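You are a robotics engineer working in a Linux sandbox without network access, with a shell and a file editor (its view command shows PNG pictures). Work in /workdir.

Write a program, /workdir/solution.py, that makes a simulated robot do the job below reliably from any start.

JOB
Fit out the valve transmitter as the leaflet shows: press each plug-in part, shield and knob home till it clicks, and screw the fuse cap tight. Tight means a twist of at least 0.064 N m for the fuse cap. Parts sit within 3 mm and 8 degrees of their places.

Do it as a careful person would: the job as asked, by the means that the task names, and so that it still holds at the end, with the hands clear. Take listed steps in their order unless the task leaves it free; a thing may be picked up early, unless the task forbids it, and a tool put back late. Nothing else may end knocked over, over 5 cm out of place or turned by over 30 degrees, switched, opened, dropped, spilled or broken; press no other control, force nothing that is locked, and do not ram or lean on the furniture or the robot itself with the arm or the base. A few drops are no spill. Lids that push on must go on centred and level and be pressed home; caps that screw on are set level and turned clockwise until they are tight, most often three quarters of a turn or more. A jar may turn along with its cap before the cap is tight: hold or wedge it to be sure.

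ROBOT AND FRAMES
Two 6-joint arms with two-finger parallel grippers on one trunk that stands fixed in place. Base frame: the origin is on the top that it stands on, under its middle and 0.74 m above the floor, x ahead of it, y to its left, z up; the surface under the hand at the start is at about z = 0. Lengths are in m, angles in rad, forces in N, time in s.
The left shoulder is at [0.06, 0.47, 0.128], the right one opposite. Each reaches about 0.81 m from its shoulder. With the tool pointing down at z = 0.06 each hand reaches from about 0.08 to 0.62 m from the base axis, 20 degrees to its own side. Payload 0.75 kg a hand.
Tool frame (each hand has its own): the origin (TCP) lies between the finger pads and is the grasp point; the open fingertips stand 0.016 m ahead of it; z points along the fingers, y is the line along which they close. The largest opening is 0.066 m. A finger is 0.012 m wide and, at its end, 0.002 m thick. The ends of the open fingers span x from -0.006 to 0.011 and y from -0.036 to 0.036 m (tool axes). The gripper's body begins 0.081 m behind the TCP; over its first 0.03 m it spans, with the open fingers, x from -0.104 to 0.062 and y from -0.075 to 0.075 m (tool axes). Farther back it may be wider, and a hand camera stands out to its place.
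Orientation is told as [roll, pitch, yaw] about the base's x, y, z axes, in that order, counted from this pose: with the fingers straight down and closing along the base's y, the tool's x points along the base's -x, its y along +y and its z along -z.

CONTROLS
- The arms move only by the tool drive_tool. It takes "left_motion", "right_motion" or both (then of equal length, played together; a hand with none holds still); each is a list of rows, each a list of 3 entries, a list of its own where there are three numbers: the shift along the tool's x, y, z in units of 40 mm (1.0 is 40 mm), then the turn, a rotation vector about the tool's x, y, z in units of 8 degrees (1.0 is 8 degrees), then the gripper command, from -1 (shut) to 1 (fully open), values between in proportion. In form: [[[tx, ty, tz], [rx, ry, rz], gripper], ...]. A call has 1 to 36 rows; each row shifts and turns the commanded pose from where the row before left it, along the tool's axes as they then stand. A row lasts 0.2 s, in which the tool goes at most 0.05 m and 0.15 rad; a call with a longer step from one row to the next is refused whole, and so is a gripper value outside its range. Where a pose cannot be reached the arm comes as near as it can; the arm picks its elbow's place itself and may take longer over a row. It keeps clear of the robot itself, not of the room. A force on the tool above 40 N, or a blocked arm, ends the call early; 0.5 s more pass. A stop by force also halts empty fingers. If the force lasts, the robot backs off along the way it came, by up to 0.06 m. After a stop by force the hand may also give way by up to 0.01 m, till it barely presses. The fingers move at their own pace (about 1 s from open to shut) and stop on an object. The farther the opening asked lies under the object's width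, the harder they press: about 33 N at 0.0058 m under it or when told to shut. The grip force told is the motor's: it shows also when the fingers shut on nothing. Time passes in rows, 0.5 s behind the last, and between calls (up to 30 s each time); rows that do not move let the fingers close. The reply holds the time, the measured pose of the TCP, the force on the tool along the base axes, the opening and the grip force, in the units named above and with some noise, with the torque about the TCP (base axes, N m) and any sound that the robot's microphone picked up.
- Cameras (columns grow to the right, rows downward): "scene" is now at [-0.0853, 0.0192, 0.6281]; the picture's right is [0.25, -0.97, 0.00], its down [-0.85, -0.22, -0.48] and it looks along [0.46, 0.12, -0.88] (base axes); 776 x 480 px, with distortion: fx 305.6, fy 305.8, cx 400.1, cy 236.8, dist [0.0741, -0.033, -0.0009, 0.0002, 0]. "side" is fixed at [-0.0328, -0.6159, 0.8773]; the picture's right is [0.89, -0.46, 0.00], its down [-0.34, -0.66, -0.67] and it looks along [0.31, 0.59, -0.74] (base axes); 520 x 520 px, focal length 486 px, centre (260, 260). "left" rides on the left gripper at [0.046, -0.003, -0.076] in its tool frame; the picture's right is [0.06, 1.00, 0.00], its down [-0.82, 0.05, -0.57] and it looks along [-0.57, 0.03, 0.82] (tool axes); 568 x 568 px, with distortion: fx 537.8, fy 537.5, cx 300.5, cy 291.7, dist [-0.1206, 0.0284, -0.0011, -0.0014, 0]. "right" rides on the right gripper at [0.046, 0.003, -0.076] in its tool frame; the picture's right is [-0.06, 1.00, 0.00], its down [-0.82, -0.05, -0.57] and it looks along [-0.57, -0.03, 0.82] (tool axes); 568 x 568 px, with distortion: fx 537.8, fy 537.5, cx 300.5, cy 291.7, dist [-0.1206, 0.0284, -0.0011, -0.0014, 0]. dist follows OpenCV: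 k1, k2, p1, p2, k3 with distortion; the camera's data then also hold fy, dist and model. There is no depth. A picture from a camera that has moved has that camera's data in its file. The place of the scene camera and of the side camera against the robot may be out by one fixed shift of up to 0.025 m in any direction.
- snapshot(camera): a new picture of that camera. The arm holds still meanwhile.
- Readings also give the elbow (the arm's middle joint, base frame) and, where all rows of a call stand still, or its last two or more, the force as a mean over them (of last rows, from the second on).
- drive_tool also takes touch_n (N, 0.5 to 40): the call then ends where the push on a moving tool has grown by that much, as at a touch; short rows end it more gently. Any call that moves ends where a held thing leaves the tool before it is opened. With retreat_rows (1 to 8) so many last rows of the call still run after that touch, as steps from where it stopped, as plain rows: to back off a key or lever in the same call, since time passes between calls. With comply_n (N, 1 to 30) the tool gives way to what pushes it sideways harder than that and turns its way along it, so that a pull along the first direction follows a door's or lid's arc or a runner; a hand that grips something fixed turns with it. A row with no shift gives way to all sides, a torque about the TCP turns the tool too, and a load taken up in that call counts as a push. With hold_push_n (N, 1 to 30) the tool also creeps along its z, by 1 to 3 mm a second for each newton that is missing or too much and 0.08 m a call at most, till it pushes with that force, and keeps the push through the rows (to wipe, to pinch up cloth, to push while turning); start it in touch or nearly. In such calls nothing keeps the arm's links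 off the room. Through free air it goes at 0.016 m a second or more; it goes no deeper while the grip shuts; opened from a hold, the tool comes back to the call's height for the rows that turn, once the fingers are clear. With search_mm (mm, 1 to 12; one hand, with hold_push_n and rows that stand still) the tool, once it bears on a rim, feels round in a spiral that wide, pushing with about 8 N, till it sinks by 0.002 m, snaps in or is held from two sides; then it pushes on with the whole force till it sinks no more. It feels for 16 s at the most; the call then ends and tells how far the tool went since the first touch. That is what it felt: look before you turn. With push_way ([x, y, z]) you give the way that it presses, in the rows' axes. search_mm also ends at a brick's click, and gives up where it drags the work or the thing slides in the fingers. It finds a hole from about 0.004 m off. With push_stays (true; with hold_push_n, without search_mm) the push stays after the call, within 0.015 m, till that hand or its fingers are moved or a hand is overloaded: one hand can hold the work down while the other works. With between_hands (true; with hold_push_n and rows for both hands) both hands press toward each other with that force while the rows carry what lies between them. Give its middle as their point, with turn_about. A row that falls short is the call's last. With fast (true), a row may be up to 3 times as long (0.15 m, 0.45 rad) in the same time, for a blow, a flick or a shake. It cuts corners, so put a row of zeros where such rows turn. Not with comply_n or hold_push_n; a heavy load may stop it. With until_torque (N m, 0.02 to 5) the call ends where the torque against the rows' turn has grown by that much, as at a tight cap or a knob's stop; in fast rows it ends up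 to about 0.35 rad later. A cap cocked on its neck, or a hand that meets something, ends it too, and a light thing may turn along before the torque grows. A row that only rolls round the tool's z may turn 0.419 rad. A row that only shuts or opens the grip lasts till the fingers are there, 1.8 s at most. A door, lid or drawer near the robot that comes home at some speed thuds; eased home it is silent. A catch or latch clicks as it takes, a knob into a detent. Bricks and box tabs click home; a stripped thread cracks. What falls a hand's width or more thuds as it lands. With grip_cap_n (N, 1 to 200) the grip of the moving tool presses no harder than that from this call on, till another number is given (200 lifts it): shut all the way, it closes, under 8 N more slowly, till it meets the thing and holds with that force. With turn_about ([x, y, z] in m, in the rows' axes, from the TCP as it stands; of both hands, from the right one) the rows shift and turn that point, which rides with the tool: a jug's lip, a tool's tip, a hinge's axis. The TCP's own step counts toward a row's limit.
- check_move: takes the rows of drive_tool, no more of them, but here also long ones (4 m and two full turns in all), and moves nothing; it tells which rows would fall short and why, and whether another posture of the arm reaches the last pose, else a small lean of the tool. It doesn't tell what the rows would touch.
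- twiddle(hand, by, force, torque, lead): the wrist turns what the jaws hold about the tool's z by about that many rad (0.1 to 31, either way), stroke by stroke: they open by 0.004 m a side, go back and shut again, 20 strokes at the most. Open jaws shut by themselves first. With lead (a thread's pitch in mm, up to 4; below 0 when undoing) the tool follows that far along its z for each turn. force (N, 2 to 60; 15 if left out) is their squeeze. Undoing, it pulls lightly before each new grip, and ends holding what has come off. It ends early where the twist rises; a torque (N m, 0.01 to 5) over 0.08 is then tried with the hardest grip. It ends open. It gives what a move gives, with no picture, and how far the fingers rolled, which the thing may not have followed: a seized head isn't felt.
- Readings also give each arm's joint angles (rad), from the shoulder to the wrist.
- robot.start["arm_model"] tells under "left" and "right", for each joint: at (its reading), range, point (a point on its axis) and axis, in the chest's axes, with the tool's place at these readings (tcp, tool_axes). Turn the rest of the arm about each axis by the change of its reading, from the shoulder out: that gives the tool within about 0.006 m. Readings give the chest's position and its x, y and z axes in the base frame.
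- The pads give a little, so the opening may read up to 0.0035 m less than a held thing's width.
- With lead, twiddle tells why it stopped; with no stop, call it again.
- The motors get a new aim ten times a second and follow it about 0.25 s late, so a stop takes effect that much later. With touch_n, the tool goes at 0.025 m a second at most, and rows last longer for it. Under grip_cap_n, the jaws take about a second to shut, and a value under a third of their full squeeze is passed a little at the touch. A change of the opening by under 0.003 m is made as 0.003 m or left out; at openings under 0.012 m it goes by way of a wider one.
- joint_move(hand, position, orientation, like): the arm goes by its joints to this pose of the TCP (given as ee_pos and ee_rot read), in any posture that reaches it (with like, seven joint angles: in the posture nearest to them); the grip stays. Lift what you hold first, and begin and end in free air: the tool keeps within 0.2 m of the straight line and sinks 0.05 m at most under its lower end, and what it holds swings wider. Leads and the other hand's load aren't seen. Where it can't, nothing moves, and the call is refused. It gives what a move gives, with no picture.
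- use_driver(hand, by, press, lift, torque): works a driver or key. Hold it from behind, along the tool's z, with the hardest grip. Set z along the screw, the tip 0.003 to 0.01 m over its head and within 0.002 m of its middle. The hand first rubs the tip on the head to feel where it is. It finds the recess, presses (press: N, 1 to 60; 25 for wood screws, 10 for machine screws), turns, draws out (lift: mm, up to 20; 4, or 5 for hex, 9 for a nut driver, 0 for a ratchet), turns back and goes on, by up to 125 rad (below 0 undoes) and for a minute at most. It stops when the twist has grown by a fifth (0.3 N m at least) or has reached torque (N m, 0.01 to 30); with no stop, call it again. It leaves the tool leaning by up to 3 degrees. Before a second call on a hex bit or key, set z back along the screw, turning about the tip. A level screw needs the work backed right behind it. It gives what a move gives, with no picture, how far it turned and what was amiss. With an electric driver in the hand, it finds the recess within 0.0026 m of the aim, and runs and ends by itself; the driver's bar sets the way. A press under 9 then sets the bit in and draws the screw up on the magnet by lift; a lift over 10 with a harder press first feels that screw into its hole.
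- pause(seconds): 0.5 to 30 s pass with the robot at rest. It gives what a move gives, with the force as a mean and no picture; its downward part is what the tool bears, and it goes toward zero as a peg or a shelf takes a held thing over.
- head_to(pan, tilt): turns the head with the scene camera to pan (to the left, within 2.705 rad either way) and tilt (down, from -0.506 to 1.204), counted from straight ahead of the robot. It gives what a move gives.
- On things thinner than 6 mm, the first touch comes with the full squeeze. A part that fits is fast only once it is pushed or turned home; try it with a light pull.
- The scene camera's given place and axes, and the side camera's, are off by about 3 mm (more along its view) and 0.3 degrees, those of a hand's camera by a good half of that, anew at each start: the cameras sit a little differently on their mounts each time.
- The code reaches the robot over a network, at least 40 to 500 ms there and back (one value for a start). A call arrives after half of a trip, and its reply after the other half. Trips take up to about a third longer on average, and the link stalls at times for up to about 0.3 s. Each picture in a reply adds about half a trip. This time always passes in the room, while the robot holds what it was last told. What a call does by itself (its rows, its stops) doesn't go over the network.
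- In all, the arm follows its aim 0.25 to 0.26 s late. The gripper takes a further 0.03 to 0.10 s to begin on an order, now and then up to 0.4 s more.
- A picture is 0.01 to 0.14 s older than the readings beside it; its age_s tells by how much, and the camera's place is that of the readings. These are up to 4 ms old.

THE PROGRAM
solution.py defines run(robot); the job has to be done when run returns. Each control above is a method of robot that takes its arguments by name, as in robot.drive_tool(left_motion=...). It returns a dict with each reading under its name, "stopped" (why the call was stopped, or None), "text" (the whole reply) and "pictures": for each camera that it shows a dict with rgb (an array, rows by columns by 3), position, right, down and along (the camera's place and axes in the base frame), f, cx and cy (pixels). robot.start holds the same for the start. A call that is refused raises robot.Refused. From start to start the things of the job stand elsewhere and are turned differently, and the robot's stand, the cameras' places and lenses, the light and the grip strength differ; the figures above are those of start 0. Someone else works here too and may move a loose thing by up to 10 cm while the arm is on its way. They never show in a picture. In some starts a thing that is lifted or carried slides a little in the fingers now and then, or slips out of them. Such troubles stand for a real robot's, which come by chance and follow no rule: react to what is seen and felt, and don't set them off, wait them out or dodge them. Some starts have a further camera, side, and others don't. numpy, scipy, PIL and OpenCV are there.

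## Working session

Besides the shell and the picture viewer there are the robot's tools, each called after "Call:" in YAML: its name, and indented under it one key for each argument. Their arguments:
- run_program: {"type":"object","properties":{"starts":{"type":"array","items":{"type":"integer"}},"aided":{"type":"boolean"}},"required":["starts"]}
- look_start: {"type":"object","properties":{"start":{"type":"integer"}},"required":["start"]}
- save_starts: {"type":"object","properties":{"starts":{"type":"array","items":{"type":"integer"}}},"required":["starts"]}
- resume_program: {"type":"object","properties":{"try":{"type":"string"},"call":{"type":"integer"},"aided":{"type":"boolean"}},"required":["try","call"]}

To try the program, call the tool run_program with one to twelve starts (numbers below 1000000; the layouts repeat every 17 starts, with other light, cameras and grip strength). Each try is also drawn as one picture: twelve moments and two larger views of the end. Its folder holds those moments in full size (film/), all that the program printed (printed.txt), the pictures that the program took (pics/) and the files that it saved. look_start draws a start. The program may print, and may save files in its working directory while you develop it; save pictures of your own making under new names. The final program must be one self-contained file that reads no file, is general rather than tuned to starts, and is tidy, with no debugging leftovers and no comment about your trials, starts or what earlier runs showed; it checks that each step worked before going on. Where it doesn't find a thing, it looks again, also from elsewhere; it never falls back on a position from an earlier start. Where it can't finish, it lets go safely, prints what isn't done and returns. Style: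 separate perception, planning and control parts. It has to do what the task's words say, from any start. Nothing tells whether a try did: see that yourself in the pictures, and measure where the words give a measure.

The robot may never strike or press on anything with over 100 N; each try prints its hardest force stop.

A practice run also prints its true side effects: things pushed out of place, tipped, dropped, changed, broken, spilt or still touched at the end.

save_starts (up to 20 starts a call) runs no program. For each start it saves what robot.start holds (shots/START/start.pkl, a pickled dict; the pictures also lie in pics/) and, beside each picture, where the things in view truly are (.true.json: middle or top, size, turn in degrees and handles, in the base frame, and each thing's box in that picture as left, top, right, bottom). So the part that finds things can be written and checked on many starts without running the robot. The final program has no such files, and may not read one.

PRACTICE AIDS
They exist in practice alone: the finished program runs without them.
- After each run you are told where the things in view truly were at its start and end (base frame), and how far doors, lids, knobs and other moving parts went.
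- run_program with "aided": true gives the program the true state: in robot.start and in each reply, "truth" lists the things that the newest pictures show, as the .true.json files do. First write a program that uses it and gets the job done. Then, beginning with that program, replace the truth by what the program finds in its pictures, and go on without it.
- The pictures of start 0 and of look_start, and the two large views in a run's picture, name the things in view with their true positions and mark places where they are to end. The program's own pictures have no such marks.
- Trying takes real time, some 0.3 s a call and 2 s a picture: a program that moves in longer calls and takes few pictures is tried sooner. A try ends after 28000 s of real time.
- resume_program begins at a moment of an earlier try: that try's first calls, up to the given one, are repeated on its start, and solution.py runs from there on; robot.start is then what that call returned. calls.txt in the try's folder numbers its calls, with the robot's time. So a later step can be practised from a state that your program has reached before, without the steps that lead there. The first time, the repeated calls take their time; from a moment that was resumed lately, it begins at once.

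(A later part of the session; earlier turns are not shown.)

```bash
cd /workdir && cat src/u_handle.py
```

```text
# ======================================================================
# Control: taking a part up and putting it down
# ======================================================================

LIGHT_GRIP, FULL_GRIP = 8, 200
FORCE_STEP, FIRM_FORCE, HOME_FORCE, PRESS_FORCE = 3, 15, 24, 36
# The push that a part gets at its rim. More would twist it in the fingers, or slew it against the valve that it covers.
RIM_FORCES = dict.fromkeys(KINDS, 6) | {"relay": 15, "shield": 3}
GIVE = 0.4      # the share of a sideways miss that is left to the socket's guidance at each step
SWAY = 0.002
# Where to aim, try by try, while a part lands on its rim: along the way that it can slide in the fingers.
AIMS = np.array([0, 0, 2, -2, 4, -4]) * MM


def press_home(crew, planner, part):
    """Presses on top of a part that stands in its seat; says whether it clicked."""
    side, tool = planner.pressing(part) or (None, None)
    if side is None:
        return False
    arm, above = crew.arms[side], shift(z=0.025) @ tool
    crew.park(OTHER_SIDE[side])
    crew.travel(side, arm.kinematics.joints(above))
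    arm.open_to(PRESSES[part.kind.name][1] * MM)
    arm.relax()
    arm.go_straight(shift(z=0.007) @ tool, 0.15, True)
    arm.settle(shift(z=0.007) @ tool, np.array([0, 0, FINGER[0, 0]]))
    arm.go_straight(shift(z=0.001) @ tool, 0.11)
    trace("   press", side, tool[:3, :3] * 100)
    clicks, force, height = arm.clicks, 0, arm.miss(tool, np.zeros(3))[Z]
    while arm.clicks <= clicks and force <= PRESS_FORCE and height > -0.008:
        if arm.push(shift(z=height - 0.0015) @ tool, part.pose[:3, 3], force):
            break
        before, height = height, arm.miss(tool, np.zeros(3))[Z]
        trace("   press", force, arm.miss(tool, np.zeros(3)) * 1e3, np.array(arm.reply[side + "_force"]))
        force += 2 * FORCE_STEP * (before - height < 0.001)
    arm.ease_off()
    arm.go_straight(above, 0.25)
    return arm.clicks > clicks


def nudge_part(crew, planner, nudge):
    """Slides a part along the table and looks where it has got to."""
    arm, hover = crew.arms[nudge.side], lifted(nudge.tool, 0.012, nudge.is_pinch)
    planner.setbacks.append((nudge.side, nudge.tool))
    crew.park(OTHER_SIDE[nudge.side])
    arm.open_to(nudge.opening)
    crew.travel(nudge.side, arm.kinematics.joints(lifted(nudge.tool, 0.03, nudge.is_pinch)))
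    arm.relax()
    arm.go_straight(hover, 0.2, True)
    arm.settle(hover, tries=3)
    if is_near(arm.tool, hover, 0.004, 0.05):
        arm.go_straight(nudge.tool, 0.11)
    trace("   nudge", arm.miss(nudge.tool, np.zeros(3)) * 1e3, np.array(arm.reply[nudge.side + "_force"]))
    if is_near(arm.tool, nudge.tool, 0.005, 0.05):
        if nudge.is_pinch:
            arm.set_grip(0, grip_cap_n=LIGHT_GRIP)
        arm.go_straight(shift(*nudge.run) @ nudge.tool, 0.11)
        trace("   nudge", arm.miss(nudge.tool, np.zeros(3)) * 1e3, np.array(arm.reply[nudge.side + "_force"]), arm.opening * 1e3)
        share = arm.miss(nudge.tool, np.zeros(3))[:3] @ nudge.run / NUDGE_LENGTH ** 2 - 0.2 * (not nudge.is_pinch)
        nudge.part.pose = shift(*np.clip(share, 0, 1) * nudge.run) @ nudge.part.pose
        arm.open_to(nudge.opening)
    arm.go_straight(lifted(arm.tool, 0.03, nudge.is_pinch), 0.2)
    crew.examine(nudge.part)


class Handling:
    """Carries out one move."""

    def __init__(self, crew, planner, move):
        self.crew, self.bench, self.planner, self.move = crew, crew.bench, planner, move
        self.side, self.arm, self.part, self.kind = move.side, crew.arms[move.side], move.part, move.part.kind
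        self.hold, self.earlier_clicks = None, crew.unexplained_clicks()
        part = self.part
        # A flat part that has gone wrong on a fixture may lean in ways that do not show. On the table it lies true.
        self.is_askew = self.kind.is_flat and part.posture == "racked" and (part.certainty == 0 or part.pose[Z, Z] < 0.97)

    def carry_out(self):
        try:
            tool = self.find_grasp()
            if tool is not None:
                self.take(tool)
                self.deliver()
        except MISHAPS:
            self.back_out()
            raise

    def fail(self, tool, reason):
        self.planner.setbacks.append((self.side, tool))
        raise Trouble(reason % self.kind.name)

    def go(self, tool, load=NO_LOAD, without=()):
        self.crew.travel(self.side, self.arm.kinematics.joints(tool), load, without)

    def rise(self, height, pace=0.3):
        self.arm.go_straight(shift(z=height) @ self.arm.tool, pace)

    # ---- taking up

    def last_look(self, screens):
        """A picture of the part from just before the grasp, or else from elsewhere; in a list."""
        move, expected = self.move, self.move.start.pose
        view = view_before_grasp(self.crew.space(self.side, (), 0.0), self.bench.calibration.mounts[self.side],
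                                 expected @ move.grasp, move.start.rise, self.part.middle, move.start.opening)
        if view:
            posture, opening = view
            self.crew.park(OTHER_SIDE[self.side])
            self.arm.open_to(min(self.arm.opening, opening))
            try:
                self.crew.travel(self.side, posture)
            except Trouble:
                self.fail(expected @ move.grasp, "there is no way to the %s")
            self.arm.open_to(opening)
            picture = self.crew.snap(self.side)
            if len(edge_samples(picture, self.kind.outline, expected, screens)[0]) >= 25:
                return [picture]
        return self.crew.look_closely(self.part.middle, UP, screens)

    def find_grasp(self):
        """Gives the tool pose for the grasp, or None if the part is not as the plan took it to be."""
        move, part, expected = self.move, self.part, self.move.start.pose
        screens, part.pose = self.bench.screens_round(part), expected
        pictures = self.last_look(screens)
        if not pictures:
            self.fail(expected @ move.grasp, "there is no view of the %s")
        pose, evidence = track(pictures[0], part, screens)
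        score = likeness(self.kind, pictures, [pose], screens)
        trace("   before grasp", evidence, score, to_vector(inverse(expected) @ pose) * 1e3)
        trace("PIC", "pre", pictures, [(self.kind.outline, pose)])
        lengthways = abs((pose - expected)[:3, 3] @ expected[:3, Z])    # windings and plates can feign a shift this way
        is_clear = evidence > LEAST_EVIDENCE and score > LEAST_SCORE / 2 and lengthways < 0.003
        if self.kind.is_flat and part.posture == "racked" and not self.is_askew:
            if not (is_clear and score > LEAST_SCORE and is_near(expected, pose, 0.0035, 0.15)):
                return self.bench.lose(part, part.middle)
        if is_clear:
            part.pose = pose if part.posture == "racked" else slid_to(part, pose)
        if is_clear and part.posture == "lying" and part.certainty < 1:
            is_clear = right_way_round(part, pictures, screens)[1] > -0.08
        if not is_clear:
            self.crew.examine(part, pictures)
            if part not in self.bench.parts:
                return None
            pose = pose if is_near(pose, part.pose, 0.0025, 0.05) else part.pose
        return pose @ move.grasp if is_near(expected @ move.grasp, pose @ move.grasp, 0.004, 0.09) else None

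    def take(self, tool):
        arm, start = self.arm, self.move.start
        self.crew.park(OTHER_SIDE[self.side])
        above = start.raised(tool)
        arm.open_to(min(arm.opening, start.opening))
        try:
            if not is_near(arm.tool, above, 0.008, 0.15):
                self.go(above)
        except Trouble:
            self.fail(tool, "there is no way to the %s")
        arm.open_to(start.opening)
        arm.relax()
        for height, pace in ((max(start.rise - 0.009, 0.014), 0.3), (0.014, 0.2), (0.005, 0.15), (0.0, 0.1)):
            station = start.raised(tool, height)
            stopped = arm.go_straight(station, pace, height > 0.02)
            if height > 0.02:
                arm.settle(station, tolerance=0.0012, tries=3)
            if stopped or arm.miss(station, np.zeros(3))[Z] > 0.0035:
                arm.go_straight(above, 0.3)
                self.fail(tool, "the fingers do not get down to the %s")
        arm.settle(tool, tolerance=0.0013, tries=2)
        before = arm.tool
        arm.set_grip(0, grip_cap_n=FULL_GRIP)
        trace("   shut", arm.opening * 1e3, self.move.width * 1e3, (before - tool)[:3, 3] * 1e3, (arm.tool - tool)[:3, 3] * 1e3)
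        if not self.move.width - 0.0045 < arm.opening < self.move.width + 0.002:
            self.leave(above)
            if self.part.misses > (0 if self.part.posture == "racked" and self.kind.is_flat else 2):
                self.bench.write_off(self.part)
            self.fail(tool, "the fingers have missed the %s")
        guesses = [inverse(self.move.grasp @ inverse(tool) @ moment) for moment in (before, arm.tool)]
        picture = self.crew.snap(self.side)
        hold = Hold(self.kind, picture, arm.tool, guesses)
        trace("PIC", "ref", [picture], [(self.kind.outline, arm.tool @ hold.pose)])
        could_be_moved = self.part.posture != "racked" and not self.part.misses
        if could_be_moved and is_gripped_amiss(self.kind, picture, arm.tool, arm.tool @ hold.pose):
            self.leave(above)
            raise Trouble("the %s has been moved" % self.kind.name)
        self.hold, self.part.seat = hold, None
        if start.way[:2].any():
            self.rise(0.006, 0.15)
        arm.go_straight(above, 0.25)
        self.check_hold()

    def leave(self, above):
        """Goes back up from a grasp that has failed."""
        self.arm.set_grip(self.move.start.opening)
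        self.arm.go_straight(above, 0.3)
        self.part.misses += 1

    @property
    def held_pose(self):
        return self.arm.tool @ self.hold.pose

    def is_holding(self):
        return self.hold is not None and self.arm.opening > self.move.width - 0.0055

    def has_clicked(self):
        return self.crew.unexplained_clicks() > self.earlier_clicks

    def has_loosened_another(self):
        return self.crew.unexplained_clicks() < self.earlier_clicks

    def check_hold(self, was_pushed=False):
        """Sees how the part sits in the fingers now; gives the picture."""
        if not self.is_holding():
            raise Trouble("the %s has slipped out of the fingers" % self.kind.name)
        picture = self.crew.snap(self.side)
        self.hold.follow(picture, self.arm.tool, was_pushed)
        trace("PIC", "held", [picture], [(self.kind.outline, self.held_pose)])
        return picture

    # ---- putting down

    def tool_over(self, pose, height):
        return shift(z=height) @ pose @ inverse(self.hold.pose)

    def height_over(self, pose):
        return self.held_pose[Z, 3] - pose[Z, 3]

    def head_for(self, places):
        """Plans anew, for the best of the places that the present hold suits, or else for the table."""
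        grasp = inverse(self.hold.pose)
        move = self.planner.redirect(self.move, grasp, places) or self.planner.way_to_table(self.move, grasp)
        if move is None:
            raise Trouble("there is nowhere to put the %s" % self.kind.name)
        self.move = move

    def bring_over(self, was_pushed=False):
        """Carries the part to above its place; gives the picture taken there."""
        picture = None
        for _ in range(5):
            if not is_near(self.move.grasp, inverse(self.hold.pose), 0.003, 0.07):
                trace("   ADAPT", to_vector(inverse(self.move.grasp) @ inverse(self.hold.pose)) * 1e3)
                # It stays upright in a rack only if it is set down true, which cannot be counted on after a slide.
                self.head_for([] if self.move.place.posture == "racked" else [self.move.place])
            elif picture:
                return picture
            end, lift = self.move.end.pose, self.move.place.lift
            try:
                self.go(self.tool_over(end, lift + 0.016 if lift else LEAST_RISE),
                        part_balls(self.kind, self.hold.pose), [self.part])
            except Trouble:
                if self.is_holding():
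                    self.fail(self.tool_over(end, 0), "the %s does not get to its place")
            picture = self.check_hold(was_pushed and picture is None)
        raise Trouble("the %s keeps sliding in the fingers" % self.kind.name)

    def deliver(self):
        misses, outcome = 0, None
        if self.is_askew:
            self.head_for([])
        while misses < len(AIMS):
            picture = self.bring_over(outcome is not None)
            place, target = self.move.place, self.move.end.pose
            self.arm.relax()
            if not place.lift:
                return self.set_down(target)
            aside = AIMS[misses] * unit(np.cross(self.arm.tool[:3, Y], UP))
            aim = shift(*aside) @ self.chassis_error(picture) @ target
            outcome = self.lower_in(aim, place, RIM_FORCES[self.kind.name] + FORCE_STEP * (misses > 0))
            trace("   OUTCOME", outcome, target[:3, 3] * 1e3)
            if outcome == "home":
                return self.let_go(target, place.posture, place.seat)
            if outcome == "silent":
                self.part.misfits[place.seat] += 1
                others = self.planner.seats_for(self.part)
                if place.seat in others:
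                    return self.press_in(target, place.seat)
                self.hold.pose = inverse(self.arm.tool) @ shift(z=-min(self.height_over(target), 0)) @ self.held_pose
                self.head_for([self.planner.seat_place(seat) for seat in others])
            self.rise(place.lift + 0.016 - self.height_over(target), 0.2)
            if outcome == "astray" or self.has_loosened_another():
                break
            misses = {"blocked": misses + 1, "stopped short": misses + 3, "silent": 0}[outcome]
        self.part.certainty = 0
        self.fail(self.tool_over(self.move.end.pose, 0), "the %s does not go in")

    def chassis_error(self, picture):
        """By how much the chassis shows away from where it is thought to be, round the place."""
        screens = [(part.kind.outline, part.pose) for part in self.bench.parts if part.seat]
        screens.append((self.kind.outline, self.held_pose))
        chassis, target = self.bench.chassis, self.move.end.pose
        fit = fit_outline(picture, CHASSIS_OUTLINE, chassis, [0.0007] * 3 + [0.002] * 3, (3, 2, 1.5, 1), screens)
        error = (fit.pose @ inverse(chassis) @ target - target)[:2, 3]
        trace("   chassis", error * 1e3, fit.agreement, fit.count)
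        sound = self.move.place.seat and fit.count > 100 and fit.agreement > 0.6 and np.linalg.norm(error) < 0.002
        return shift(*error) if sound else np.eye(4)

    def set_down(self, target):
        for height, pace in ((0.02, 0.3), (0.008, 0.2), (0.0, 0.1)):
            stopped = self.arm.go_straight(self.tool_over(target, height), pace, height > 0.01)
            if stopped or self.height_over(target) > max(height + 0.004, 0.007):
                self.rise(LEAST_RISE - height)
                self.fail(self.tool_over(target, 0), "something is under the %s")
        miss = (self.held_pose - target)[:2, 3]
        resting = shift(*miss, -target[Z, 3] + resting_pose(self.kind, self.move.place.posture)[Z, 3]) @ target
        self.arm.ease_off()
        self.let_go(resting, self.move.place.posture)
        if self.is_askew or self.part.posture == "leaning":
            self.bench.lose(self.part, self.part.middle)

    def lower_to_rim(self, target, rim, lift):
        """Brings the part down to just over the rim that it has to pass; says whether it got there."""
        for height in np.linspace(rim, lift, int((lift - rim) / 0.011) + 1)[::-1] + 0.003:
            tool = self.tool_over(target, height)
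            if self.arm.go_straight(tool, 0.15, True) or self.height_over(target) > height + 0.007:
                return False
            self.arm.settle(tool, self.hold.pose[:3, 3], tries=5 if height < rim + 0.004 else 1)
            if self.height_over(target) > height + 0.004:
                return False
        trace("   hover", to_vector(inverse(target) @ self.held_pose) * 1e3)
        return True

    def sway(self, target, force):
        """Draws a part that bears on its rim towards each corner in turn, the likeliest first, until it sinks."""
        height, miss = self.height_over(target), (self.held_pose - target)[:3, 3]
        corners = np.array([(1, 1, 0), (1, -1, 0), (-1, -1, 0), (-1, 1, 0)]) @ target[:3, :3].T
        for corner in np.roll(corners, -(corners @ miss).argmin(), axis=0):
            tool = self.tool_over(shift(*SWAY * corner) @ target, height - 0.0015)
            stopped = self.arm.push(tool, target[:3, 3], force, sideways=corner)
            trace("   sway", force, to_vector(inverse(target) @ self.held_pose) * 1e3, np.array(self.arm.reply[self.side + "_force"]))
            if stopped or self.height_over(target) < height - 0.002:
                return

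    def lower_in(self, target, place, rim_force):
        """Lowers the part into its socket or hole, and pushes if it is to click.

        The outcome is "home"; "stopped short" of the rim; "blocked" at it; "silent": down, but without its click;
        or "astray": the hand has gone past the seat's depth without meeting it.
        """
        arm, seat = self.arm, place.seat
        rim = seat.depth if seat else place.lift - self.kind.pins * MM
        if not self.lower_to_rim(target, rim, place.lift):
            return "stopped short"
        clicks = bool(seat and seat.clicks)
        enough, home_force = 0.0015, HOME_FORCE + FORCE_STEP * self.part.misfits[seat]
        if self.kind.name == "cooler":
            # It is let go as soon as it is on its valve, which a hand leaning on it would lever out of its socket.
            enough, rim_force = rim - 0.0035, 0
        force, height, is_down, aim = 0, self.height_over(target), False, target
        while force <= (home_force if is_down else rim_force) and height > (-0.012 if clicks else enough):
            if force == 0 and height > enough + 0.001 * clicks + 0.0005:
                step = 0.006 if height > rim else 0.009
                arm.go_straight(self.tool_over(aim, max(height - step, enough - 0.0015 * (not clicks))), 0.11)
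            else:
                arm.push(self.tool_over(aim, height - 0.0015), aim[:3, 3], force)
                if seat and self.kind.is_flat and not is_down and height - self.height_over(target) < 0.001:
                    self.sway(target, force)
            before, height = height, self.height_over(target)
            trace("   sink", force, to_vector(inverse(target) @ self.held_pose) * 1e3, np.array(arm.reply[self.side + "_force"]))
            slides = force > FIRM_FORCE and before - height > 0.0015 and height < -0.001
            is_down = clicks and height < rim - 0.003
            if slides or not self.is_holding() or is_down and self.has_clicked() or clicks and self.has_loosened_another():
                break
            force += FORCE_STEP * (before - height < 0.001)
            if height < rim:
                aim = shift(*GIVE * (self.held_pose - aim)[:2, 3]) @ aim
        arm.ease_off()
        if self.has_clicked() if clicks else height < enough + 0.001:
            return "home"
        if not is_down or self.has_loosened_another():
            return "blocked"
        return "silent" if force >= FIRM_FORCE else "astray"

    def press_in(self, pose, seat):
        """Leaves the part in its seat and presses on its top, which takes more force than a grip can pass on."""
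        self.let_go(pose, "racked", seat)
        if self.has_clicked() or press_home(self.crew, self.planner, self.part):
            self.part.posture = "fitted"
        else:
            self.part.certainty = 0

    def let_go(self, pose, posture, seat=None):
        self.arm.set_grip(self.move.end.opening)
        self.hold = None
        self.part.pose, self.part.posture, self.part.seat = pose, posture, seat
        self.rise(self.move.end.rise)
        trace("   let go")

    def back_out(self):
        """After trouble: puts down what the hand still holds, or notes where it was lost."""
        if self.hold is None:
            return
        for _ in range(3):
            if not self.is_holding():
                break
            try:
                self.head_for([])
                self.bring_over()
                return self.set_down(self.move.end.pose)
            except Trouble:
                continue
        for _ in range(6 if self.is_holding() else 0):
            lower = shift(z=-0.007) @ self.arm.tool
            if self.arm.go_straight(lower, 0.11) or self.arm.miss(lower, np.zeros(3))[Z] > 0.005:
                break
        self.arm.ease_off()
        self.bench.lose(self.part, self.arm.tool[:3, 3])
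        self.arm.set_grip(self.move.width + 0.008)
        self.rise(0.02)
```

```bash
cd /workdir && cat tmp/j19.py && cat dev/job.py && cat src/w_job.py src/k_bench.py
```

```text
_rng=np.random.default_rng(int(_time.time()*1e3)%99991)
_sv=Job.survey;_low=Handling.lower_in;_sway=Handling.sway
def _survey(j):
    _sv(j);b=j.bench;O=j.planner.open_seats
    for s in O[:14]:
        b.parts.append(Part(KINDS[s.kind],s.pose(b.chassis),'fitted',1.0,seat=s));j.crew.arms['left'].clicks+=s.clicks
    O[:]=O[14:17]
Job.survey=_survey
_lack=Bench.lacking
_done=set()
def _lower(h,target,place,rim_force):
    global HOME_FORCE
    if place.seat and h.kind.name not in _done:
        _done.add(h.kind.name);keep=HOME_FORCE
        for k in range(6):
            e=_rng.normal(0,0.0007,2);old=k==5
            Handling.sway=(lambda *a:None) if old else _sway
            HOME_FORCE=-1;n=_N[0]
            out=_low(h,shift(*e)@target,place,9 if old else 6);HOME_FORCE=keep
            z=h.height_over(target)
            if out=='home':_trace('TRIAL',h.kind.name,'old' if old else 'new',e*1e3,out,z*1e3,_N[0]-n);Handling.sway=_sway;return out
            h.rise(place.lift+0.016-h.height_over(target),0.2);n=_N[0]-n
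            h.check_hold(True);t=_truth(h.kind,h.held_pose)
            _trace('TRIAL',h.kind.name,'old' if old else 'new',e*1e3,out,z*1e3,n,'tilt',t and t[1],np.degrees(np.arccos(h.held_pose[2,2])))
            h.arm.go_straight(h.tool_over(target,place.lift+0.016),0.2);h.arm.relax()
        Handling.sway=_sway
        if h.kind.name=='yellow crystal':raise Trouble('injected')
    return _low(h,target,place,rim_force)
Handling.lower_in=_lower
_lg=Handling.let_go
def _let(h,pose,posture,seat=None):
    if posture=='racked' and h.kind.name=='blue crystal' and 'knock' not in _done:
        _done.add('knock');h.rise(0.009,0.15);h.arm.go_straight(shift(*_rng.choice([-1,1],2)*0.006)@h.arm.tool,0.15);_trace('KNOCK')
    return _lg(h,pose,posture,seat)
Handling.let_go=_let
def run(robot):_devrun(robot)
import sys,pickle,os,traceback;sys.path.insert(0,'/workdir/dev')
_N=[0,0,None];_T=[None];_run=run;_t0=_time.process_time()
class _Rec:
    def __init__(s,robot):s.r=robot;s.Refused=robot.Refused;s.start=robot.start
    def __getattr__(s,n):
        f=getattr(s.r,n)
        def g(**kw):
            _N[0]+=1;r=f(**kw);_N[2]=r.get('time',_N[2]);_T[0]=r.get('truth',_T[0]);return r
        return g
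_trace=trace
def _pack(p):return dict(jpg=cv2.imencode('.png',p.rgb)[1] if False else None,n=p.n,pose=p.pose,side=p.side,read_q=p.read_q,opening=p.opening,table=p.table,lens=p.lens,dist=p.distortion)
_init=Picture.__init__
def _pinit(s,*a,**k):_init(s,*a,**k);s.n=_N[0]
Picture.__init__=_pinit
def trace(*a):
    if a[0]=='PIC':
        for p in a[2]:
            im=(255*(p.rgb/255)**0.7).astype('u1');im[p.blocked]=im[p.blocked]//2+np.array([0,0,60],'u1')
            for (o,W),col in zip(a[3],((0,255,0),(255,0,255),(255,255,0))):
                if o is not None:
                    for u in edge_samples(p,o,W)[1]:cv2.circle(im,tuple(np.round(u*16).astype(int)),14,col,-1,cv2.LINE_AA,4)
            cv2.imwrite('o%04d_%s.jpg'%(p.n,a[1]),im[...,::-1])
            if a[1] in('ref','held','pre') and _T[0]:
                t=_truth(KINDS[_N[1]],a[3][0][1])
                if t:_trace('   TRUE',a[1],'#%d'%p.n,t[0]*1e3,t[1:],np.degrees(np.arccos(a[3][0][1][2,2])))
            pickle.dump((_pack(p),a[1],[W for _,W in a[3]],_N[1],_T[0]),open('pics.pkl','ab'))
    elif a[0]=='NO MOVE':
        _trace(*a);_N.append(0)
        if len(_N)>4 and _J:raise Trouble('dev abort')
    elif a[0]=='HEARD':
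        if a[1]:_trace('   HEARD',*a[1])
    elif a[0]=='MOVE':
        m=a[1];g=m.grasp;_N[1]=m.part.kind.name
        _trace('MOVE #%d t=%s'%(_N[0],_N[2]),m.part.kind.name,m.part.posture,m.part.middle*1e3,m.side,'tau',int(round(np.degrees(np.arctan2(g[2,0],-g[2,2])))),g[:3,3]*1e3,'->',m.place.posture,m.end.pose[:3,3]*1e3,'cost',m.cost,m.start.opening*1e3,m.end.opening*1e3,'cpu %.0f'%(_time.process_time()-_t0))
    elif a[0]=='STEP':
        j=a[1];b=j.bench;c=b.calibration;O=j.planner.open_seats;n=19-len(O);_N[1]=O[0].kind;_trace('STEP',n,O[0].kind,'#%d'%_N[0],'clicks',j.crew.unexplained_clicks())
        pickle.dump(dict(call=_N[0],n=n,mounts=c.given_mounts,first=c.first_chassis,numbers=c.numbers,leaflet=b.leaflet,table=b.table_colours,parts=[(p.kind.name,p.pose,p.posture,p.score,p.certainty) for p in b.parts],arms={s:(r.lags,r.lag_doubt,r.aim,r.grip) for s,r in j.crew.arms.items()}),open('state%d.pkl'%n,'wb'))
    else:
        _trace(*a)
        if 0 and _J and _T[0] and a[0].strip() in('sink','press','hover','OUTCOME','let go') and 'crystal' in _N[1]:
            _J[0].crew.robot.snapshot(camera='scene');T=_T[0];T=T['things'] if isinstance(T,dict) else T
            _trace('      truth',[(t['centre'],t.get('tilt'),t['yaw']) for t in T if t['name']==_N[1]])
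_J=[]
def restore(j,robot,path):
    d=pickle.load(open('/workdir/runs/'+path,'rb'));b=j.bench;_N[0]=d['call'];_J.append(j)
    b.calibration=Calibration(d['mounts'],d['first']);b.calibration.adopt(d['numbers']);b.leaflet=d['leaflet'];b.table_colours=d['table'];b.surveyed=True
    b.parts=[Part(KINDS[p[0]],*p[1:]) for p in d['parts']]
    for p in b.parts:
        p.score=1
        if p.kind.name=='fuse' and p.posture!='fitted':p.certainty=0
    O=j.planner.open_seats;j.all=list(O)
    for p in b.parts:
        if p.posture=='fitted':
            p.seat=min((s for s in O if s.kind==p.kind.name),key=lambda s:np.linalg.norm((s.pose(b.chassis)-p.pose)[:3,3]));O.remove(p.seat);j.crew.arms['left'].clicks+=p.seat.clicks
    for s,r in j.crew.arms.items():
        r.lags,r.lag_doubt,r.aim,r.grip=d['arms'][s];r.offsets=b.calibration.offsets[s];r.kinematics=b.calibration.kinematics[s]
        if r.aim is None:r.relax()
        j.crew.snap(s)
def run(robot):
    robot=_Rec(robot);R=open('/workdir/dev/resume.txt').read().split() if os.path.exists('/workdir/dev/resume.txt') else []
    if R:
        Job.survey=lambda j:restore(j,robot,R[0])
        if len(R)>1:
            global MOST_MOVES;MOST_MOVES=4;fo=Job.fit_one
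            def fit_one(j,name):
                try:return fo(j,name)
                except Trouble as t:
                    _trace('GIVE UP',t);p=Part(KINDS[name],np.eye(4),'fitted',seat=j.planner.open_seats[0]);j.bench.parts=[q for q in j.bench.parts if not(q.seat and q.posture!='fitted')];j.bench.last_seen.clear();return p
            Job.fit_one=fit_one;Crew.search=lambda *a,**k:None
            sv=Job.survey
            def survey(j):sv(j);j.planner.open_seats[:]=[j.all[int(i)] for i in R[1:]]
            Job.survey=survey
    try:_run(robot)
    except Exception:_trace(traceback.format_exc());print('CRASH',traceback.format_exc()[-300:])
    _trace('END #%d'%_N[0],_N[2],'rss',__import__('resource').getrusage(0).ru_maxrss//1024,'cpu %.0f'%(_time.process_time()-_t0))

_NAMES={'coil':'tank coil','cooler':'anode cooler','fuse':'cartridge fuse','relay':'antenna relay','shield':'valve shield'}
def _truth(kind,pose):
    T=_T[0]
    if not T:return None
    T=T['things'] if isinstance(T,dict) else T
    c=(pose@(0,0,(kind.height-kind.pins)/2*MM,1))[:3];n=_NAMES.get(kind.name,kind.name)
    L=[t for t in T if n in t['name'] and np.linalg.norm(t['centre']-c)<0.04]
    if not L:return None
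    t=min(L,key=lambda t:np.linalg.norm(t['centre']-c));return np.array(t['centre'])-c,t.get('tilt'),t['yaw']


# ======================================================================
# The job
# ======================================================================

MOST_MOVES = 16
MOST_LOOKS, MOST_SEARCHES = 4, 2


class Job:
    def __init__(self, robot):
        self.crew = Crew(robot)
        self.bench = self.crew.bench
        self.planner = Planner(self.bench)

    def survey(self):
        self.crew.find_fixtures()
        self.crew.search(earlier=self.crew.calibrate())

    def find(self, name):
        """Makes sure that the parts gone missing are found again, and that one of a kind is at hand."""
        bench = self.bench
        for searches in itertools.count():
            for _ in range(MOST_LOOKS):
                if bench.last_seen:
                    kind, point = bench.last_seen.pop()
                    self.crew.search(point)
                    self.crew.search_fixtures(kind, point)
            bench.last_seen.clear()
            if any(part.kind.name == name for part in bench.loose_parts()):
                return
            if searches == MOST_SEARCHES:
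                raise Trouble("no %s is to be found" % name)
            self.crew.search()
            bench.phantoms.clear()
            if searches:
                self.crew.search_fixtures(KINDS[name])

    def fit_one(self, name):
        """Brings a part of a kind to a seat, moving it or others about as it takes."""
        searches = 0
        for _ in range(MOST_MOVES):
            self.find(name)
            for part in self.bench.loose_parts():
                if part.kind.name == name and part.certainty < 0.2 and part.posture != "racked":
                    self.crew.examine(part)
            if self.bench.last_seen:
                continue
            move = self.planner.next_move()
            if move is None:
                trace("NO MOVE")
                searches += 1
                if searches > MOST_SEARCHES:
                    break
                self.planner.setbacks.clear()
                self.crew.search()
                continue
            try:
                if isinstance(move, Nudge):
                    trace("DRAG", move.part.kind.name, move.side, move.run * 1e3, move.tool[:3] * 100)
                    nudge_part(self.crew, self.planner, move)
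                else:
                    trace("MOVE", move)
                    Handling(self.crew, self.planner, move).carry_out()
            except MISHAPS as trouble:
                print("Trying again: %s." % trouble)
                trace("TROUBLE", repr(trouble) if isinstance(trouble, ValueError) else trouble)
            self.refasten(self.crew.arms[move.side])
            part = move.part
            if part.posture == "fitted":
                if self.secure(part):
                    return part
                part.posture = "racked"
        raise Trouble("the %s could not be fitted" % name)

    def secure(self, part):
        """Sees to it that a part which has no latch to be heard is in place for good; says whether it is."""
        if part.kind.name == "fuse cap":
            return tighten_cap(self.crew, part)
        return part.seat.clicks or self.crew.is_seated(part)

    def refasten(self, arm):
        """Presses the parts home again round where an arm has been heard to knock one loose."""
        fitted = [part for part in self.bench.parts if part.posture == "fitted" and part.kind.name in PRESSES]
        topmost = {(part.seat.x, part.seat.y): part for part in sorted(fitted, key=lambda part: part.top[Z])}
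        suspects = sorted(topmost.values(), key=lambda part: np.linalg.norm((part.top - arm.place_of_pop)[:2]))[:4]
        for part in suspects:
            if self.crew.unexplained_clicks() < 0:
                trace("REFASTEN", part.kind.name)
                with suppress(Trouble):
                    press_home(self.crew, self.planner, part)
        if self.crew.unexplained_clicks() < 0:
            print("Not done: a part has come loose near %s and does not latch again." % arm.place_of_pop.round(2))
        arm.clicks -= self.crew.unexplained_clicks()

    def fit_all(self):
        open_seats = self.planner.open_seats
        while open_seats:
            trace("STEP", self)
            open_seats.remove(self.fit_one(open_seats[0].kind).seat)

    def stand_down(self):
        for side in SIDES:
            try:
                self.crew.park(side)
            except Trouble as trouble:
                print("Stopped: %s." % trouble)


def run(robot):
    job = Job(robot)
    try:
        job.survey()
        job.fit_all()
    except (*MISHAPS, robot.Refused) as trouble:
        print("Stopped: %s." % trouble)
        print("Not done: " + ", ".join(seat.kind for seat in job.planner.open_seats))
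    job.stand_down()


# ======================================================================
# Perception: what is known of the bench
# ======================================================================

UNKNOWN_HEIGHT = 0.045
# Until the chassis and the leaflet are found, the arms stay out of everywhere that they may be.
UNKNOWN_SOLIDS = [Solid.box(shift(), (0.17, 0.48), (-0.22, 0.25), (0, 0.115)),
                  Solid.box(shift(), (0.46, 0.9), (-0.32, 0.35), (0, 0.14)),
                  Solid.box(shift(), (0.52, 0.9), (-0.32, 0.35), (0, 0.29)),
                  Solid.box(shift(), (-1, 1), (0.585, 0.9), (0, 1)), Solid.box(shift(), (0.68, 1), (-1, 1), (0, 1))]


class Bench:
    def __init__(self):
        self.calibration = None
        self.leaflet = None
        self.surveyed = False
        self.parts = []
        self.last_seen = []     # the kinds of the parts that have gone missing, each with the point near which it did
        self.phantoms = []      # parts that a close look did not bear out
        self.table_colours = dict.fromkeys(SIDES, np.zeros(3))

    @property
    def chassis(self):
        return self.calibration.chassis

    def fixtures(self):
        if self.leaflet is None:
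            return list(UNKNOWN_SOLIDS)
        return chassis_solids(self.chassis) + [leaflet_solid(self.leaflet)]

    def loose_parts(self):
        return [part for part in self.parts if part.posture != "fitted"]

    def solids(self, without=()):
        """Everything that is in an arm's way."""
        return self.fixtures() + [solid for part in self.parts if part not in without for solid in part.solids()]

    def screens(self):
        return [(BULK_OUTLINE, self.chassis), (LEAFLET_OUTLINE, self.leaflet)]

    def screens_round(self, part):
        """All that may hide a part."""
        others = [(other.kind.outline, other.pose) for other in self.parts if other is not part]
        return self.screens() + [(CHASSIS_OUTLINE, self.chassis)] + others

    def lose(self, part, near):
        self.parts.remove(part)
        self.last_seen.append((part.kind, near))

    def write_off(self, part):
        """Gives up a part that has turned out not to be where it seemed to be."""
        self.lose(part, part.middle)
        self.phantoms.append(part)

    def is_phantom(self, part):
        return any(other.kind is part.kind and np.linalg.norm(part.middle - other.middle) < 0.005
                   and abs(abs(part.pose[Z, Z]) - abs(other.pose[Z, Z])) < 0.3 for other in self.phantoms)

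    def is_on_deck(self, part):
        return box_solid(self.chassis, FOOTPRINT).distance(part.middle * (1, 1, 0) + DECK_HEIGHT / 2 * UP) <= 0

    def lacking(self):
        """How many parts of each kind have yet to be found."""
        return Counter(PART_COUNTS) - Counter(part.kind.name for part in self.parts)

    def is_open(self, points, margin=0.0):
        """Which points, just over the table, are clear of its fixtures."""
        on_table = (points - self.chassis[:3, 3]) @ self.chassis[:3, :2] / MM
        free = ((on_table > TABLE[0]) & (on_table < TABLE[1])).all(-1)
        in_leaflet = (points - self.leaflet[:3, 3]) @ self.leaflet[:3, :2] / MM
        free &= (in_leaflet[..., X] < -5) | (np.abs(in_leaflet[..., Y]) > LEAFLET_SIZE[1] / 2 + 10)
        bulk = [box_solid(self.chassis, corners) for corners in [FOOTPRINT] + RACKS]
        for solid in bulk + STAND_SOLIDS:
            free &= solid.distance(points) > margin
        return free

    def open_table(self, spacing, margin=0.0):
        """A grid of points just over the table, where there are no fixtures."""
        x, y = np.meshgrid(*[np.arange(low * MM, high * MM, spacing) for low, high in zip(*TABLE)])
        points = move_points(self.chassis, np.c_[x.ravel(), y.ravel(), np.full(x.size, 0.01 - DECK_HEIGHT)])
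        return points[self.is_open(points, margin) & (points[:, X] > -0.02)]

    def note_table_colour(self, picture):
        points = self.open_table(0.012, 0.004) * (1, 1, 0)
        pixels = picture.project(points)
        shows = picture.shows(pixels) & ((points - picture.pose[:3, 3]) @ picture.pose[:3, Z] > 0.03)
        shows[shows] = ~screened(points[shows], picture.pose[:3, 3], self.screens(), 0.003)
        if shows.sum() > 25:
            colours = colour_features(sample_image(picture.rgb, pixels[None, shows])[0])
            self.table_colours[picture.side] = np.median(colours, 0)
        picture.table = self.table_colours[picture.side]
```

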